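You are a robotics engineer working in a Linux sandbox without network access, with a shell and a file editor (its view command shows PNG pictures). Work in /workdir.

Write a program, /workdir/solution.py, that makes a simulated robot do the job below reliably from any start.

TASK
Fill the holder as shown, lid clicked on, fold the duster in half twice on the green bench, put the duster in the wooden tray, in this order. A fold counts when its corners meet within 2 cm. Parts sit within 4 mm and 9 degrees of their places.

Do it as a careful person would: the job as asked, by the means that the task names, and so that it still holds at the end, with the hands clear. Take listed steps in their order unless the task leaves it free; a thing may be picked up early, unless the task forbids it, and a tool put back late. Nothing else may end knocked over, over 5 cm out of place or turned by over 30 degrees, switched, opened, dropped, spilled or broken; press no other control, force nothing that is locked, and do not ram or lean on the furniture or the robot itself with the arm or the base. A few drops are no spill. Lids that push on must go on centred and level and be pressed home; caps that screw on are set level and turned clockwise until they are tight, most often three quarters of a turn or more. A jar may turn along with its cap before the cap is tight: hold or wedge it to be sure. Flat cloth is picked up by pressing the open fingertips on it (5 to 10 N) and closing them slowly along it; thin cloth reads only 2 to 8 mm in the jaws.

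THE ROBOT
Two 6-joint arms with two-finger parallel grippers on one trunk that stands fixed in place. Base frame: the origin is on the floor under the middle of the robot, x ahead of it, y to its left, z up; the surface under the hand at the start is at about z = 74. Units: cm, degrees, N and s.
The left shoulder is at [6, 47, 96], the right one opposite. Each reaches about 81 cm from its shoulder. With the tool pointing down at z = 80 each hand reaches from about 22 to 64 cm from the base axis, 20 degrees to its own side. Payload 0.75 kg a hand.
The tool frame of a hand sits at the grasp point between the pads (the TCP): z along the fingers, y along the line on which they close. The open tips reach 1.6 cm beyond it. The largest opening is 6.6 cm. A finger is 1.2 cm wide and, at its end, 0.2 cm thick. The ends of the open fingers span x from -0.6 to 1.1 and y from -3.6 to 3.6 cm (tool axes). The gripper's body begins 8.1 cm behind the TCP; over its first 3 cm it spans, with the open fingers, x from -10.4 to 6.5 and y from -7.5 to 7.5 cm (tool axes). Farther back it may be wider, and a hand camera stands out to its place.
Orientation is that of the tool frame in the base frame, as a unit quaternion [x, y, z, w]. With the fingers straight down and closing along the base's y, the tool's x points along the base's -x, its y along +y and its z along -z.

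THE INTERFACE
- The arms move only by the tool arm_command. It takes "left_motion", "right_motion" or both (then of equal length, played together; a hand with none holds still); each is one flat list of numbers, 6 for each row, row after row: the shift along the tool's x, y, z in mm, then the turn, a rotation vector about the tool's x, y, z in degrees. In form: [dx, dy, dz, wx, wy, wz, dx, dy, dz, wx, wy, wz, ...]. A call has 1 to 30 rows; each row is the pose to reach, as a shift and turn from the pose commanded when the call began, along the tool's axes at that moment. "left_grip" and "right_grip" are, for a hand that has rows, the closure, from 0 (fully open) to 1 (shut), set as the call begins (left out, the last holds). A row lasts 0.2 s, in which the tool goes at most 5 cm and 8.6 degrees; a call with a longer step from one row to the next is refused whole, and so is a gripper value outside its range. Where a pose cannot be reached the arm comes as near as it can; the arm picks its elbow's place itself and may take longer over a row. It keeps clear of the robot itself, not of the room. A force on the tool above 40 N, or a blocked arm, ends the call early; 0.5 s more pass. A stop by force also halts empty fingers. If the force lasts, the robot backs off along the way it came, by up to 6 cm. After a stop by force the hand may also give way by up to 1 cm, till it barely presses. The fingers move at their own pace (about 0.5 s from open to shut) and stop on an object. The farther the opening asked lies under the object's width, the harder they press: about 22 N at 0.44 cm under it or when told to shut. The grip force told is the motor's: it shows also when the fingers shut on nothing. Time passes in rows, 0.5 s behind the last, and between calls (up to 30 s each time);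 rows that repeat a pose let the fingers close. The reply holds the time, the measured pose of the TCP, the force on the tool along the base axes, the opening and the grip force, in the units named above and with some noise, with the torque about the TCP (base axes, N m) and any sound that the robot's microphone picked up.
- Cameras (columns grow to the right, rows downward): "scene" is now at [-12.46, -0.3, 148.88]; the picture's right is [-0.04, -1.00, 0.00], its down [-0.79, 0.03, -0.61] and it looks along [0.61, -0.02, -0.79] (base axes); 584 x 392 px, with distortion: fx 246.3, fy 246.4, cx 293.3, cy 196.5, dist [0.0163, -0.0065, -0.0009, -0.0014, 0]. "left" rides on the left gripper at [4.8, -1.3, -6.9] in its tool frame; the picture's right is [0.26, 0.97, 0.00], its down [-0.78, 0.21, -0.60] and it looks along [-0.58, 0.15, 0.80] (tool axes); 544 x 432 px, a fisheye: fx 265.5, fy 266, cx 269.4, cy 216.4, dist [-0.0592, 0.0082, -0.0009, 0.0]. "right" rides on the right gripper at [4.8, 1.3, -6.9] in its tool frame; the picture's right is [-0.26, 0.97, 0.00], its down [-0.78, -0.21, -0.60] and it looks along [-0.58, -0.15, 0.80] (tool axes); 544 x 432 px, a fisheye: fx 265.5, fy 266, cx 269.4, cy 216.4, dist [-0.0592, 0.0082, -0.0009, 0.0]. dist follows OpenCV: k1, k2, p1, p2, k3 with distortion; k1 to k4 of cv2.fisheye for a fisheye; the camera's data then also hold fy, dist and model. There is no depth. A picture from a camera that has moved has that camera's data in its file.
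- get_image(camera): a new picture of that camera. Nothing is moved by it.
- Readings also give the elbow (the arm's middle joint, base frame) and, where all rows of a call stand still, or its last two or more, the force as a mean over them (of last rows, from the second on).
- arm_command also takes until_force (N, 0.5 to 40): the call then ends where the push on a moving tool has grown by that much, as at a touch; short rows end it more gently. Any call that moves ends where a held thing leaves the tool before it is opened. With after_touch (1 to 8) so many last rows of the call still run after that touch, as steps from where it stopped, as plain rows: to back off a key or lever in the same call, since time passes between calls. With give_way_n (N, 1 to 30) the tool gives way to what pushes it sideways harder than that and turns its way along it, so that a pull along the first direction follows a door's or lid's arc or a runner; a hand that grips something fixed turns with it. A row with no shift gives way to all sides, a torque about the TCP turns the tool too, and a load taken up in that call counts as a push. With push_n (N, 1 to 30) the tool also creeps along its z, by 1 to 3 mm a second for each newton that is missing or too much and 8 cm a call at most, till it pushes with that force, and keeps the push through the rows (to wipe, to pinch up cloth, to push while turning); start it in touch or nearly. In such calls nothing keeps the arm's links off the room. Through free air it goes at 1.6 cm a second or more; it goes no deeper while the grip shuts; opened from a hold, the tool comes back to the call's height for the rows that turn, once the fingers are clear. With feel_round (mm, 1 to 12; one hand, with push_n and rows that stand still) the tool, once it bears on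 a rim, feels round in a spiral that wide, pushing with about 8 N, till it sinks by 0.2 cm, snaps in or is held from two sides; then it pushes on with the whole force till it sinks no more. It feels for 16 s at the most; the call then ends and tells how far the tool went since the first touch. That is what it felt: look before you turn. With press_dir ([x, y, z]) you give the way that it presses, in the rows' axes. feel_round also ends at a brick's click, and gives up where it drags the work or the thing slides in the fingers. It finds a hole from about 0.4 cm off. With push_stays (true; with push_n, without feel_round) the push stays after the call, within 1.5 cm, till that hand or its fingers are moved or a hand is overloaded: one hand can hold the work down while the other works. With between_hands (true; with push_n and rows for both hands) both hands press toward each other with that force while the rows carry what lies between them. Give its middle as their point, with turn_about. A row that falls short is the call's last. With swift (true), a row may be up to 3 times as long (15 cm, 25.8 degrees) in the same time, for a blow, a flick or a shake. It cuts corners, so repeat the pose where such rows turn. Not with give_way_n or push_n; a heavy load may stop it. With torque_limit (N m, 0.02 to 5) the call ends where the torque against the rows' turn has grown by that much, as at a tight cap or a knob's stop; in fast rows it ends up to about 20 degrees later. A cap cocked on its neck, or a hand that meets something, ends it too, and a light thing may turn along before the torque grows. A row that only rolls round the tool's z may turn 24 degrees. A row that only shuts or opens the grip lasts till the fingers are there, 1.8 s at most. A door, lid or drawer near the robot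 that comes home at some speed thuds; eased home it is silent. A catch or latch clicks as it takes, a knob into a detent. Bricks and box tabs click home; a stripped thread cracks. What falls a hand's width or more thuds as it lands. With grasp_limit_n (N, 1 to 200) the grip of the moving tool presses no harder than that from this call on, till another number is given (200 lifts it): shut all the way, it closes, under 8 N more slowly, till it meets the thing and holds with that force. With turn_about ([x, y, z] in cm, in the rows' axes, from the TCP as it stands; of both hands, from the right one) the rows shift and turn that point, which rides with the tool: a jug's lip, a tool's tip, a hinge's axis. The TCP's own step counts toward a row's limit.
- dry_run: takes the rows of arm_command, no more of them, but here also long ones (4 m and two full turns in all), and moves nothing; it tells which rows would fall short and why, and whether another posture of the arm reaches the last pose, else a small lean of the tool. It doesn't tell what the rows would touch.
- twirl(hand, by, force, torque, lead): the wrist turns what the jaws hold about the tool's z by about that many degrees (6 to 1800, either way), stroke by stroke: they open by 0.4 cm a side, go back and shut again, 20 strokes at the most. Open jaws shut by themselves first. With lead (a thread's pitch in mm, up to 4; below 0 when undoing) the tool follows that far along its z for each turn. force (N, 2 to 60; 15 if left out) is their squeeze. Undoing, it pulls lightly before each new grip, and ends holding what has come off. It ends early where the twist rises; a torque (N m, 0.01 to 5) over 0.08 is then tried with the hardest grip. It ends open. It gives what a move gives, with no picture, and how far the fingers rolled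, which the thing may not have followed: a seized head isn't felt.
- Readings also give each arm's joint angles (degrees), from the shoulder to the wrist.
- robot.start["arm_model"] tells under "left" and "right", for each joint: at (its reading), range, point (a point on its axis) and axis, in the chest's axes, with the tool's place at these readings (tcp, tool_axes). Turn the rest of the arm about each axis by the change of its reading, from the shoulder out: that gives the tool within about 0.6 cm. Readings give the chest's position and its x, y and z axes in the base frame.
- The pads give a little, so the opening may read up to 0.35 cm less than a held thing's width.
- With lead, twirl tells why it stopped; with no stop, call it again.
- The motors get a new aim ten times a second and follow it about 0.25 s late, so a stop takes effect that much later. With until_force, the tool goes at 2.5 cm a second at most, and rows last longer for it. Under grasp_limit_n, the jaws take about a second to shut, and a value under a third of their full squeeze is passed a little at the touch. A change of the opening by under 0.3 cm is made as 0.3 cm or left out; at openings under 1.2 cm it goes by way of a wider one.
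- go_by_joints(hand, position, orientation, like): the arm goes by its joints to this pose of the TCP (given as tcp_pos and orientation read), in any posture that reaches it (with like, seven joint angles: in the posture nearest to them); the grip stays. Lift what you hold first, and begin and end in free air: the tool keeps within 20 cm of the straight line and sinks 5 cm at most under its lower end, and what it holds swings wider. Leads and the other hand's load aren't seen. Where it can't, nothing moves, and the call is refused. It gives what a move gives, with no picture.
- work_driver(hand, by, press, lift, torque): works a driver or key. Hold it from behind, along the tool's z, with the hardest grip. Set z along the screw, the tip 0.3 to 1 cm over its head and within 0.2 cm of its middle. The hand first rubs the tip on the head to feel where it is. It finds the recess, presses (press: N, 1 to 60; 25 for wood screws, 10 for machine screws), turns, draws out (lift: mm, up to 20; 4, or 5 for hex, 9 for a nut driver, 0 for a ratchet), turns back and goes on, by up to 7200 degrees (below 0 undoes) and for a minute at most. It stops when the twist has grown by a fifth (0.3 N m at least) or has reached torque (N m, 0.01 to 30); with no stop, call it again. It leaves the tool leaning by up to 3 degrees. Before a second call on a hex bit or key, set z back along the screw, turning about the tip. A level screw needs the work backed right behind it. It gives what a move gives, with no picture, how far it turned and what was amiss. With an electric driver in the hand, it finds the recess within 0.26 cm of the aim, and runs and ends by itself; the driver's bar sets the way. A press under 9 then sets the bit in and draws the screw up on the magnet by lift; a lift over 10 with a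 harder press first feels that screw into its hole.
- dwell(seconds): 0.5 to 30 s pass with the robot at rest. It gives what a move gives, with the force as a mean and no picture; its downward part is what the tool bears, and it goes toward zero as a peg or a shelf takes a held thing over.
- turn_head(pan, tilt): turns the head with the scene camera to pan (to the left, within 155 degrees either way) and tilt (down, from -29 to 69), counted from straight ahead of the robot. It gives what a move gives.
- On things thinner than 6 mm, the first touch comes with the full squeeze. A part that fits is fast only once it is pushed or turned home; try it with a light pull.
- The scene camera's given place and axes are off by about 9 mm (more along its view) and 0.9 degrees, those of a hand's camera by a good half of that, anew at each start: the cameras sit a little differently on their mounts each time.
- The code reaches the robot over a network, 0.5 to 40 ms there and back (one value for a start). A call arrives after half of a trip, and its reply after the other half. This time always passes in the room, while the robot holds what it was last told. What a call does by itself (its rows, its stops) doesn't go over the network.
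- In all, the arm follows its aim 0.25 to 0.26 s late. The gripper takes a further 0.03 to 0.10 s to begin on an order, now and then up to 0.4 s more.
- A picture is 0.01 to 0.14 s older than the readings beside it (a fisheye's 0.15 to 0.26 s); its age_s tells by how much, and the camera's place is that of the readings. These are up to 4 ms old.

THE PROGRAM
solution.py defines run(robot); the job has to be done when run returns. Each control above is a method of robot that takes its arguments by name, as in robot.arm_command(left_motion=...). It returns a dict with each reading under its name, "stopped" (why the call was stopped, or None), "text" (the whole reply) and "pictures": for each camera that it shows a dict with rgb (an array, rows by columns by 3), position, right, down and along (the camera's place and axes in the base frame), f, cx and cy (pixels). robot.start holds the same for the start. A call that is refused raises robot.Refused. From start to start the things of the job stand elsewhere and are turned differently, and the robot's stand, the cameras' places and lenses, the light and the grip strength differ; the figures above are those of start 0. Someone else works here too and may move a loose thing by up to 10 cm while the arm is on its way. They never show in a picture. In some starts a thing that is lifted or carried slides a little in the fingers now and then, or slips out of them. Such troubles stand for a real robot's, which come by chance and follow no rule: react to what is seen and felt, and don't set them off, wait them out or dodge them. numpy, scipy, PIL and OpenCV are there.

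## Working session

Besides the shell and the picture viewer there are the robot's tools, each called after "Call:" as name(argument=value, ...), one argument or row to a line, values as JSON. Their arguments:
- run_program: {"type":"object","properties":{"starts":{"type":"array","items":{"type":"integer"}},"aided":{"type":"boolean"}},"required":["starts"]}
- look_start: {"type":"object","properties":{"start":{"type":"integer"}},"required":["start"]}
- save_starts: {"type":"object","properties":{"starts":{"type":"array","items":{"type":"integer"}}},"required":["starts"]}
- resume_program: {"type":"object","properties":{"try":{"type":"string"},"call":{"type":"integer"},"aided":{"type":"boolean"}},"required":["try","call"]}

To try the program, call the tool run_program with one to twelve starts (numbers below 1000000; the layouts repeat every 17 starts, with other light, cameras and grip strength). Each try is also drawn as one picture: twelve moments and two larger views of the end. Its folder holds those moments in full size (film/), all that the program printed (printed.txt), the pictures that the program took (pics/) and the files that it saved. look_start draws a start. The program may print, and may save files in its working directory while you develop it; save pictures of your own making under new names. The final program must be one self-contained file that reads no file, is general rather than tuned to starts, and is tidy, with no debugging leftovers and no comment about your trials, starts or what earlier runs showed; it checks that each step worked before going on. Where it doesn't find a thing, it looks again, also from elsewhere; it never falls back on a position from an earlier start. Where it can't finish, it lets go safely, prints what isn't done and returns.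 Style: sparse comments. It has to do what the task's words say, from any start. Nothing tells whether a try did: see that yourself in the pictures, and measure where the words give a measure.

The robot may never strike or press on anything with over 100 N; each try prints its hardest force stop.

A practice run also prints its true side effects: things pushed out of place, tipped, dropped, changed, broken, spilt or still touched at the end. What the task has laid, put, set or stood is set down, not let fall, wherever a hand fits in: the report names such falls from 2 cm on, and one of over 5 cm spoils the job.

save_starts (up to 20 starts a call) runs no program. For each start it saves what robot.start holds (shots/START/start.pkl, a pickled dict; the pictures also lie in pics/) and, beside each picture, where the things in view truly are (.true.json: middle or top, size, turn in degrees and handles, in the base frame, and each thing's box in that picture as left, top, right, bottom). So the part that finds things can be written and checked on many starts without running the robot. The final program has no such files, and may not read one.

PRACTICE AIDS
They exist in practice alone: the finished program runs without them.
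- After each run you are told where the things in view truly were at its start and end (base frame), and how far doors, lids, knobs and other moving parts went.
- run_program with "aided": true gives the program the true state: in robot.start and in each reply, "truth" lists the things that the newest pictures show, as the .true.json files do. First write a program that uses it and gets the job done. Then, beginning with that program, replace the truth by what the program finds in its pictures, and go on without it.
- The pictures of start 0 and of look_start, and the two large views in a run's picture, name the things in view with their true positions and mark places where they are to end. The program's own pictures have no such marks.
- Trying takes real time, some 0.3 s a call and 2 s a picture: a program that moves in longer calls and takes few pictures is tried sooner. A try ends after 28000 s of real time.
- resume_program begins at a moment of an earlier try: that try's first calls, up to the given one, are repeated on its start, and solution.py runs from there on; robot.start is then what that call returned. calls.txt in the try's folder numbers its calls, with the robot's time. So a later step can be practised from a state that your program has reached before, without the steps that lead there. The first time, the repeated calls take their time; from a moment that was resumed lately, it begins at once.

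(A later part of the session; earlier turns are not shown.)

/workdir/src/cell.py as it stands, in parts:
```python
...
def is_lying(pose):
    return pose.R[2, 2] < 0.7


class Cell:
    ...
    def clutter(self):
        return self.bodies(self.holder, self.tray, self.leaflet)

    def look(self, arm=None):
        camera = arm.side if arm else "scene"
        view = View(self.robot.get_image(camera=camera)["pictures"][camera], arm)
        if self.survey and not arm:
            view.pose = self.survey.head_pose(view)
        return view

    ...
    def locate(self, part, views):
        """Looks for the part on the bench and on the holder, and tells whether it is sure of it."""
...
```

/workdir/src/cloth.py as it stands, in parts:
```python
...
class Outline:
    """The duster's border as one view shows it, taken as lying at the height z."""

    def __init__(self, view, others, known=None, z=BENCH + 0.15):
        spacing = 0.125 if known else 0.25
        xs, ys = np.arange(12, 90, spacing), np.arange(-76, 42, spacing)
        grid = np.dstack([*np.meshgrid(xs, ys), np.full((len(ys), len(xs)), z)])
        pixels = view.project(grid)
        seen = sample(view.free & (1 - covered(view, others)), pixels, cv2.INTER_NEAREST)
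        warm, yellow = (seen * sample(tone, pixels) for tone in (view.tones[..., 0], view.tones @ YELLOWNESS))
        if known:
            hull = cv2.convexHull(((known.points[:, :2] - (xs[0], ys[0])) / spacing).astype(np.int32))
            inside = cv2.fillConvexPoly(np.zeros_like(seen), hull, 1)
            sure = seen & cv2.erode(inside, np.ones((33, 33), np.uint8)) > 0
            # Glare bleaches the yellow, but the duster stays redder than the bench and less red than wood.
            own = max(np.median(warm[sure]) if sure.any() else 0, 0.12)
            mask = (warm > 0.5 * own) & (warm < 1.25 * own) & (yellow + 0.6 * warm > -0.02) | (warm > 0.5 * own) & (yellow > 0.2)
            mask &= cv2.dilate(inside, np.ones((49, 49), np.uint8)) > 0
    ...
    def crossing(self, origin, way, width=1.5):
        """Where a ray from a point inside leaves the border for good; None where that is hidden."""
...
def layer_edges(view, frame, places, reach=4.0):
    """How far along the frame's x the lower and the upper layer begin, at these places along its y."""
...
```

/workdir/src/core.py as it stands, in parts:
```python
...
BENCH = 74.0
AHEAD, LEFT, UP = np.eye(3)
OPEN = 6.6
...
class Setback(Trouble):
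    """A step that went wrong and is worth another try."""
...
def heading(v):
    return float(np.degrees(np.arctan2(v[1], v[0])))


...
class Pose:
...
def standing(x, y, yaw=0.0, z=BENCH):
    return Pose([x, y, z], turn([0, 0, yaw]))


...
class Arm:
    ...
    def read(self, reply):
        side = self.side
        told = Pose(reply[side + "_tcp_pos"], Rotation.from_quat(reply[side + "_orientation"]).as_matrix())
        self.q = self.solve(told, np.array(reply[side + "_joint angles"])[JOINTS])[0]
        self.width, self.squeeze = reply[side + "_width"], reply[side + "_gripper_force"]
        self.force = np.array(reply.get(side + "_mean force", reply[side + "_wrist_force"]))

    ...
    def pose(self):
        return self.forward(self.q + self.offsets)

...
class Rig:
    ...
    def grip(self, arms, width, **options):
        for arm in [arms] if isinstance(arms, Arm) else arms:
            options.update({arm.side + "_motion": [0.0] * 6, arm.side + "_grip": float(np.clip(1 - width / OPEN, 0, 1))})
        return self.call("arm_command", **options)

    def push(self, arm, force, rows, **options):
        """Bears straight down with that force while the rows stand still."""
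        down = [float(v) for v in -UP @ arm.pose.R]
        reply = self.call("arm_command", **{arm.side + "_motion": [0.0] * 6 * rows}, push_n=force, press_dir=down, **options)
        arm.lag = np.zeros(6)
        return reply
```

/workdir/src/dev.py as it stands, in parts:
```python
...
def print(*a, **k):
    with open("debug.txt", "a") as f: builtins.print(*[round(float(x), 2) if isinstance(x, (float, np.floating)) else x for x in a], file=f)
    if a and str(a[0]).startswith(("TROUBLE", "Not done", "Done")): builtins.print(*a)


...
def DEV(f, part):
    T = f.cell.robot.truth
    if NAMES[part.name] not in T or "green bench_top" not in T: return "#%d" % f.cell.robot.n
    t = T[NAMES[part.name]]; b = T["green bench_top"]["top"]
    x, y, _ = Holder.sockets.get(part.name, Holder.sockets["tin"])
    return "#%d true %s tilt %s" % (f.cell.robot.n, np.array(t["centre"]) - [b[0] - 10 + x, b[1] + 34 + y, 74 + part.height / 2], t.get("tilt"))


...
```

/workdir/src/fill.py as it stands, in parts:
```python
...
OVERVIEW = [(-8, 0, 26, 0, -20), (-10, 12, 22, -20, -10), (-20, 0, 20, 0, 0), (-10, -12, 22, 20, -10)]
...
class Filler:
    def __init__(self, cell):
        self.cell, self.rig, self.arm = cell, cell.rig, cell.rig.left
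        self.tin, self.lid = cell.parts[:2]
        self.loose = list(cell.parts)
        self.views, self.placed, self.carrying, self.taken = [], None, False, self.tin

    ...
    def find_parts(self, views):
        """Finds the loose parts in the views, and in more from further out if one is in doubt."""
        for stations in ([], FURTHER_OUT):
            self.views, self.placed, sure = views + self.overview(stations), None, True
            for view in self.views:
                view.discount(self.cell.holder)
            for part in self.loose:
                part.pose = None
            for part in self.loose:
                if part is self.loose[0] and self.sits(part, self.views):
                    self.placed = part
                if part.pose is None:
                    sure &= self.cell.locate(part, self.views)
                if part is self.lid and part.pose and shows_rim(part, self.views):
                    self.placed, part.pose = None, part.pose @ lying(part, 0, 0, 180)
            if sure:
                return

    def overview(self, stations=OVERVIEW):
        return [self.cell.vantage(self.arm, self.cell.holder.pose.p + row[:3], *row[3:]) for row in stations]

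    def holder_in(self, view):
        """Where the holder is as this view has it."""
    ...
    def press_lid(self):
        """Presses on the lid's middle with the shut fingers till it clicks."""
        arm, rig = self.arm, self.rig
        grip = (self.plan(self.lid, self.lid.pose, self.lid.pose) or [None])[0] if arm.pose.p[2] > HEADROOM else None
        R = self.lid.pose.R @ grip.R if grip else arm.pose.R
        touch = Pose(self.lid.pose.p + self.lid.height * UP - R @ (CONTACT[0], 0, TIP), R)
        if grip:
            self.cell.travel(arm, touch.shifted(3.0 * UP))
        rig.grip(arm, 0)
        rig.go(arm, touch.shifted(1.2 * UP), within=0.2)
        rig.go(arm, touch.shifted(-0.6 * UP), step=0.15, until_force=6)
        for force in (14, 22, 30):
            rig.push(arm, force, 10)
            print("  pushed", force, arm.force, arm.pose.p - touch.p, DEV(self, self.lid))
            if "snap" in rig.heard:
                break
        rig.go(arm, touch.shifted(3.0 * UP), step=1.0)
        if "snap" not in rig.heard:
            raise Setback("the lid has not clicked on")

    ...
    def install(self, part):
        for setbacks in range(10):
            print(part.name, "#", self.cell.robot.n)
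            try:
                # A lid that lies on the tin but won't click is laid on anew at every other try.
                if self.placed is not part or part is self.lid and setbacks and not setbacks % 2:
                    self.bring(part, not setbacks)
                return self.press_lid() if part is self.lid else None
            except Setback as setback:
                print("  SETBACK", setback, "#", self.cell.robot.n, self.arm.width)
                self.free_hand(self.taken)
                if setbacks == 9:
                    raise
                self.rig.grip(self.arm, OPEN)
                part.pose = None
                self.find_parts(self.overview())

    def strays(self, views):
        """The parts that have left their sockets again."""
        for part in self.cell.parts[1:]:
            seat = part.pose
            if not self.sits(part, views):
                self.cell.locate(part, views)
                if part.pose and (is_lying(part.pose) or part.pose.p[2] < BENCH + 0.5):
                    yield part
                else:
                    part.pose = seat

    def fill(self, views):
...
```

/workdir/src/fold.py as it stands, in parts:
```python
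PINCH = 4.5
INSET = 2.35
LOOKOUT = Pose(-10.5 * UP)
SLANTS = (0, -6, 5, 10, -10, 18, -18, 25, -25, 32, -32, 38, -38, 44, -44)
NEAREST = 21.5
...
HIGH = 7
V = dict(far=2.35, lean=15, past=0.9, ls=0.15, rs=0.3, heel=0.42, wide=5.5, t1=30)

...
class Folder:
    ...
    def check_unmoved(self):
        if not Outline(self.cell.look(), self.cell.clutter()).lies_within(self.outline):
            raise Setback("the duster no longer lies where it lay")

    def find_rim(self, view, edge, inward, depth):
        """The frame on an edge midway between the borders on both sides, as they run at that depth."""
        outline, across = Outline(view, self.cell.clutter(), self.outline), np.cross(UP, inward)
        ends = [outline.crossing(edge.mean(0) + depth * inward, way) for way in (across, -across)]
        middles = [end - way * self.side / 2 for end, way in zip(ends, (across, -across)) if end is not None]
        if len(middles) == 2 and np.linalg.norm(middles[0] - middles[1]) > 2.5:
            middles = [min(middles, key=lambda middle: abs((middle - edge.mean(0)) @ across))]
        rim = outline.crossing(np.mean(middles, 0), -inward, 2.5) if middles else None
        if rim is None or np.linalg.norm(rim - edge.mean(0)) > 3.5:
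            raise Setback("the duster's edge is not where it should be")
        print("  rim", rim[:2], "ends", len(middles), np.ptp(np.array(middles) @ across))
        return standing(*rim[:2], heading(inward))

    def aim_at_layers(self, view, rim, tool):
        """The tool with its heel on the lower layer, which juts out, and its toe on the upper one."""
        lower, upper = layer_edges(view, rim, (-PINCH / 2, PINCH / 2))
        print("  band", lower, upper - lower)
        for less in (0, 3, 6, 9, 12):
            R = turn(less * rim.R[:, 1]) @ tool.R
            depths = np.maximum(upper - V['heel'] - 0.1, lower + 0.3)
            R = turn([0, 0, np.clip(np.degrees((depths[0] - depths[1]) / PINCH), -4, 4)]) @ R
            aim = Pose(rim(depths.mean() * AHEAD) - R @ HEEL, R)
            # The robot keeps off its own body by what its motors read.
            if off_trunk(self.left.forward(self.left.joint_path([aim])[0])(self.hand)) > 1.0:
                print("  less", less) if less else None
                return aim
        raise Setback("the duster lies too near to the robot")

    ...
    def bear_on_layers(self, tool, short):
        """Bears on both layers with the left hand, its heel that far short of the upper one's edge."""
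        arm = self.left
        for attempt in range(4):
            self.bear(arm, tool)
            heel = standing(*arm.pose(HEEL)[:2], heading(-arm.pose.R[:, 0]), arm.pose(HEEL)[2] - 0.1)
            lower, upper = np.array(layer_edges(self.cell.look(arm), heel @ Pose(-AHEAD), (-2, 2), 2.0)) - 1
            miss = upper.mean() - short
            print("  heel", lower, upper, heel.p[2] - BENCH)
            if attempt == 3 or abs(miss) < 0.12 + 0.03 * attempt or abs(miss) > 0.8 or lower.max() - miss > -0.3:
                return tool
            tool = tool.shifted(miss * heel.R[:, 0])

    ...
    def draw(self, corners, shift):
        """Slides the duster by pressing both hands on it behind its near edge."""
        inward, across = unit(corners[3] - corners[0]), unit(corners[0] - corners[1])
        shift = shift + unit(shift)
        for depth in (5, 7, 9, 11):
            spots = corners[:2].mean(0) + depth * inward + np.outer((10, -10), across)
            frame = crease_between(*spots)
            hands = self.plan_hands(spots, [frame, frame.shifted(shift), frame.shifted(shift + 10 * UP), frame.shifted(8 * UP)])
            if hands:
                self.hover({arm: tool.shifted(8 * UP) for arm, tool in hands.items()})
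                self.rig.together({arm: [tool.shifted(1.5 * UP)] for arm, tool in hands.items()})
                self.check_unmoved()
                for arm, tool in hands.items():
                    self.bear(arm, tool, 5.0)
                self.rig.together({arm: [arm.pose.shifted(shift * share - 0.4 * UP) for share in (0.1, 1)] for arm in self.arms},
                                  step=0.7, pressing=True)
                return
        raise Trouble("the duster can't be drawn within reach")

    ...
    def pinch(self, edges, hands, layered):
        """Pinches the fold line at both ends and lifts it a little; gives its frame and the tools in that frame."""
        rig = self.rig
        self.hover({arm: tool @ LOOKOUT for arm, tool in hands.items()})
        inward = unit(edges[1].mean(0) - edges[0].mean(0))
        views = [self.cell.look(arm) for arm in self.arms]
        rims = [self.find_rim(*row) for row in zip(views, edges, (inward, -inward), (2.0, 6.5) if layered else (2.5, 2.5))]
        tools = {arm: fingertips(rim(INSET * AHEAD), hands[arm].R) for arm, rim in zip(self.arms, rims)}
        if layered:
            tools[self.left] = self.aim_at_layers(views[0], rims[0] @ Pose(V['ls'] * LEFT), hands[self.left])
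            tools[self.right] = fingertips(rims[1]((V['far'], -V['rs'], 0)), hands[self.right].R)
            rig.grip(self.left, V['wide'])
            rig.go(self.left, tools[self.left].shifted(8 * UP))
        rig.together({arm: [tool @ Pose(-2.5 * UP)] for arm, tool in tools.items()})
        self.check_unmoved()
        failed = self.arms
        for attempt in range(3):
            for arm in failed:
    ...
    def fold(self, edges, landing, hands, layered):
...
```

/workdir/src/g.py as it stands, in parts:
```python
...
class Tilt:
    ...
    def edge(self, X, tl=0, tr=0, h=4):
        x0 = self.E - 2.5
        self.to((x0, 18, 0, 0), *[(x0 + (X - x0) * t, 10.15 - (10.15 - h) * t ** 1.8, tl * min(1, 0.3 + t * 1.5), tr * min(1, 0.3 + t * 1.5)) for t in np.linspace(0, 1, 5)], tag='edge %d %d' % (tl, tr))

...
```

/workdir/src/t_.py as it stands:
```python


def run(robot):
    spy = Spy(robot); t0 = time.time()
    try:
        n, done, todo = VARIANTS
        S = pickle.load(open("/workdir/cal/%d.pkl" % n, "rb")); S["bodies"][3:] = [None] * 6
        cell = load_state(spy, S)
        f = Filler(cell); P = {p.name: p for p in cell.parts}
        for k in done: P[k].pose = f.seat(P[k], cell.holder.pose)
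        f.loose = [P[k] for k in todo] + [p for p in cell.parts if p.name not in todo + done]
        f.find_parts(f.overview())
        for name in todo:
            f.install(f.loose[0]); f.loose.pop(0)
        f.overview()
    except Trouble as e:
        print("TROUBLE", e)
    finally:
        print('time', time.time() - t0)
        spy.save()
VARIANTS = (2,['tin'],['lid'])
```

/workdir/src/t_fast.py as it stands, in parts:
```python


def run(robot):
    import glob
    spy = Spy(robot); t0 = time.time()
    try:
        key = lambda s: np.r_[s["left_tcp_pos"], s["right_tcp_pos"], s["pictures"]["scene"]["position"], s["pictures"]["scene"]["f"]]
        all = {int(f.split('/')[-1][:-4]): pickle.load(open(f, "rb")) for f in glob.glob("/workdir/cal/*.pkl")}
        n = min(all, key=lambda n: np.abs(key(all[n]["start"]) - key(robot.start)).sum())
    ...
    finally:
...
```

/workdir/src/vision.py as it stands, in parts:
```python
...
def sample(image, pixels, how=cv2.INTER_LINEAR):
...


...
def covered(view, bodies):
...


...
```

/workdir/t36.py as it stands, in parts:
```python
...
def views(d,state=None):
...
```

```bash
cd /workdir; for f in cloth fold fill; do cp src/$f.py src/${f}_129.py; done; python - <<'E'
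import re
p='/workdir/src/fold.py'; s=open(p).read()
old=s[s.index('    def find_rim('):s.index('    def aim_at_layers(')]
new='''    def find_rim(self, view, edge, inward, depth, length):
        """The frame on an edge midway between the borders on both sides, which lie length apart at that depth."""
        outline, across = Outline(view, self.cell.clutter(), self.outline, brink=self.brink), np.cross(UP, inward)
        ends = [outline.crossing(edge.mean(0) + depth * inward, way) for way in (across, -across)]
        middles = [end - way * length / 2 for end, way in zip(ends, (across, -across)) if end is not None]
        excess = (middles[0] - middles[1]) @ across if len(middles) == 2 else 0
        if abs(excess) > 1.5:
            middles, excess = [min(middles, key=lambda middle: abs((middle - edge.mean(0)) @ across))], 0
        rim = outline.crossing(np.mean(middles, 0), -inward, 2.5) if middles else None
        if rim is None or np.linalg.norm(rim - edge.mean(0)) > 3.5:
            raise Setback("the duster's edge is not where it should be")
        # The known length tells how far the camera really is from the bench.
        rim = view.pose.p + (rim - view.pose.p) * length / (length + excess)
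        print("  rim", rim, "ends", len(middles), excess)
        return standing(*rim[:2], heading(inward), rim[2])

'''
s=s.replace(old,new)
s=s.replace('''    def aim_at_layers(self, view, rim, tool):
        """The tool with its heel on the lower layer, which juts out, and its toe on the upper one."""
        lower, upper = layer_edges(view, rim, (-PINCH / 2, PINCH / 2))''','''    def aim_at_layers(self, view, rim, tool, reach):
        """The tool with its heel on the lower layer, which juts out, and its toe on the upper one."""
        lower, upper = layer_edges(view, rim, (-PINCH / 2, PINCH / 2), reach)''')
s=s.replace("depths = np.maximum(upper - V['heel'] - 0.1, lower + 0.3)","depths = np.maximum(upper - V['heel'] - V['hb'], lower + 0.3)")
s=s.replace("if attempt == 3 or abs(miss) < 0.12 + 0.03 * attempt or abs(miss) > 0.8","if attempt == 3 or abs(miss) < 0.26 or abs(miss) > 0.8")
s=s.replace('''        rims = [self.find_rim(*row) for row in zip(views, edges, (inward, -inward), (2.0, 6.5) if layered else (2.5, 2.5))]
''','''        rims = [self.find_rim(*row, self.side + SKEW * layered)
                for row in zip(views, edges, (inward, -inward), (2.0, 6.5) if layered else (2.5, 2.5))]
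''')
s=s.replace('''            tools[self.left] = self.aim_at_layers(views[0], rims[0] @ Pose(V['ls'] * LEFT), hands[self.left])''','''            rims[0] = rims[0] @ Pose(V['ls'] * LEFT)
            tools[self.left] = self.aim_at_layers(views[0], rims[0], hands[self.left], 4.0)''')
s=s.replace('''        self.check_unmoved()
        failed = self.arms
''','''        self.check_unmoved()
        if layered:
            tools[self.left] = self.aim_at_layers(self.cell.look(self.left), rims[0], hands[self.left], 3.0)
        failed = self.arms
''')
s=s.replace("INSET = 2.35\n","INSET = 2.35\nSKEW = 0.7\n").replace("heel=0.42, wide=5.5, t1=30)","heel=0.44, hb=0.1, wide=5.5, t1=30)")
open(p,'w').write(s)
p='/workdir/src/cloth.py'; s=open(p).read()
s=s.replace("def __init__(self, view, others, known=None, z=BENCH + 0.15):","def __init__(self, view, others, known=None, z=BENCH + 0.15, brink=0.0):")
s=s.replace("seen = sample(view.free & (1 - covered(view, others)), pixels, cv2.INTER_NEAREST)\n","seen = sample(view.free & (1 - covered(view, others)), pixels, cv2.INTER_NEAREST) * (xs > brink)\n")
open(p,'w').write(s)
p='/workdir/src/fill.py'; s=open(p).read()
s=s.replace('''    def overview(self, stations=OVERVIEW):
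        return''','''    def overview(self, stations=OVERVIEW):
        if self.arm.width < OPEN - 0.3:
            self.rig.grip(self.arm, OPEN)
        return''')
s=s.replace('''                self.rig.grip(self.arm, OPEN)
                part.pose = None
''','''                part.pose = None
''')
s=s.replace('''                self.cell.locate(part, views)
                if part.pose and (is_lying(part.pose) or part.pose.p[2] < BENCH + 0.5):''','''                if self.cell.locate(part, views) and (is_lying(part.pose) or part.pose.p[2] < BENCH + 0.5):''')
s=s.replace('''        for force in (14, 22, 30):
            rig.push(arm, force, 10)
            print("  pushed", force, arm.force, arm.pose.p - touch.p, DEV(self, self.lid))
            if "snap" in rig.heard:
                break
''','''        for force in (14, 22, 30):
            clicked = "snap" in rig.heard
            rig.push(arm, force, 10)
            print("  pushed", force, arm.force, arm.pose.p - touch.p, DEV(self, self.lid))
            if clicked:
                break
''')
open(p,'w').write(s)
E
grep -n "brink" src/fold.py | head -20; cat mk.sh; grep -n "lid" runs/129_start56/*.txt | grep -iv "debug" | head; ls runs/129_start56
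```

```text
38:        self.side = self.brink = self.view = self.outline = None
62:        return self.brink - 1.5 > NEAREST
68:        x, z = (self.brink - 2.5, drop - 5) if self.has_gap() else (NEAREST, drop + 0.8)
99:            for landing in (standing(x, y) for x in max(29.8, self.brink + 1.9) + np.arange(0, 6, 1.5) for y in (-8, -10.5, -5, -13, -2)):
172:        self.brink = self.brink or bench_edge(self.view)
184:        outline, across = Outline(view, self.cell.clutter(), self.outline, brink=self.brink), np.cross(UP, inward)
cd /workdir/src; cat core.py vision.py survey.py cell.py fill.py cloth.py fold.py main.py dev.py $1.py > ../solution.py; cd ..; python -c "import solution"
calls.txt
debug.txt
f2.pkl
filled.pkl
film
film.png
log.pkl
pics
printed.txt
solution.py
```

```bash
cd /workdir; wc -l src/*.py; cat mf.sh mk.sh; cat fin.py
```

```text
   272 src/cell.py
   236 src/cell_126.py
    99 src/cloth.py
    90 src/cloth_118.py
    99 src/cloth_129.py
    53 src/cloth_old.py
   300 src/core.py
    92 src/dev.py
    25 src/e1.py
    16 src/e10.py
    33 src/e11.py
    29 src/e12.py
    51 src/e13.py
    55 src/e14.py
    21 src/e14_.py
    68 src/e15.py
    34 src/e15_.py
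    75 src/e16.py
    13 src/e16_.py
     5 src/e17.py
    43 src/e18.py
    45 src/e19.py
    23 src/e2.py
    16 src/e20.py
    29 src/e21.py
    16 src/e22.py
     5 src/e23.py
     5 src/e24.py
    31 src/e25.py
    24 src/e26.py
     4 src/e27.py
     3 src/e28.py
    13 src/e29.py
    24 src/e3.py
    14 src/e30.py
    24 src/e4.py
    43 src/e5.py
    39 src/e6.py
     9 src/e7.py
     7 src/e8.py
    16 src/e9.py
   346 src/fill.py
   288 src/fill_119.py
   322 src/fill_126.py
   345 src/fill_129.py
   470 src/fold.py
   314 src/fold_049.py
   319 src/fold_067.py
   408 src/fold_083.py
   422 src/fold_092.py
   412 src/fold_103.py
   430 src/fold_118.py
   451 src/fold_121.py
   462 src/fold_129.py
   223 src/fold_old.py
   238 src/g.py
    50 src/main.py
   101 src/survey.py
    21 src/t_.py
    20 src/t_all.py
    50 src/t_b1.py
    42 src/t_b2.py
    78 src/t_c.py
    21 src/t_cal.py
    40 src/t_cloth1.py
    33 src/t_drop.py
    24 src/t_fast.py
    16 src/t_fill.py
    17 src/t_fold.py
    17 src/t_hand.py
    24 src/t_model.py
    22 src/t_mot.py
    20 src/t_res.py
    62 src/tow_t.py
     7 src/v1.py
     7 src/v2.py
     5 src/v3.py
   553 src/vision.py
   524 src/vision_126.py
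    12 src/x.py
     4 src/x1.py
    15 src/x10.py
    10 src/x11.py
    23 src/x2.py
    28 src/x3.py
    33 src/x4.py
     3 src/x5.py
     3 src/x6.py
    22 src/x7.py
    27 src/x8.py
    16 src/x9.py
    11 src/x_.py
    21 src/y1.py
    43 src/y2.py
  9574 total
cd /workdir; (cat src/t_fast.py; [ -n "$2" ] && cat src/$2.py; echo "VARIANTS = $1") > src/t_.py; sh mk.sh t_
cd /workdir/src; cat core.py vision.py survey.py cell.py fill.py cloth.py fold.py main.py dev.py $1.py > ../solution.py; cd ..; python -c "import solution"
import re, sys
src = ''.join(open('/workdir/src/%s.py' % n).read() for n in 'core vision survey cell fill cloth fold main'.split())
out = []
for l in src.split('\n'):
    s = l.strip()
    if s.startswith(('print(', 'SNAP(')) and 'Not done' not in s:
        if out[-1].strip().startswith('except') and 'SETBACK", setback)' in s: out[-1] = out[-1].replace(' as setback', ''); out.append(l[:len(l) - len(l.lstrip())] + 'pass')
        continue
    out.append(l)
src = '\n'.join(out)
m = re.search(r'^V = (dict\(.*\))\n', src, re.M)
if m:
    V = eval(m.group(1)); src = src.replace(m.group(0), '')
    src = re.sub(r"V\['(\w+)'\]", lambda k: repr(V[k.group(1)]), src)
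open('/workdir/solution.py', 'w').write(src)
assert not re.search(r'SNAP|DEV\(|DESC|robot\.n\b|V\.get', src)
compile(src, 'solution.py', 'exec')
print(len(src.split('\n')), 'lines')
```

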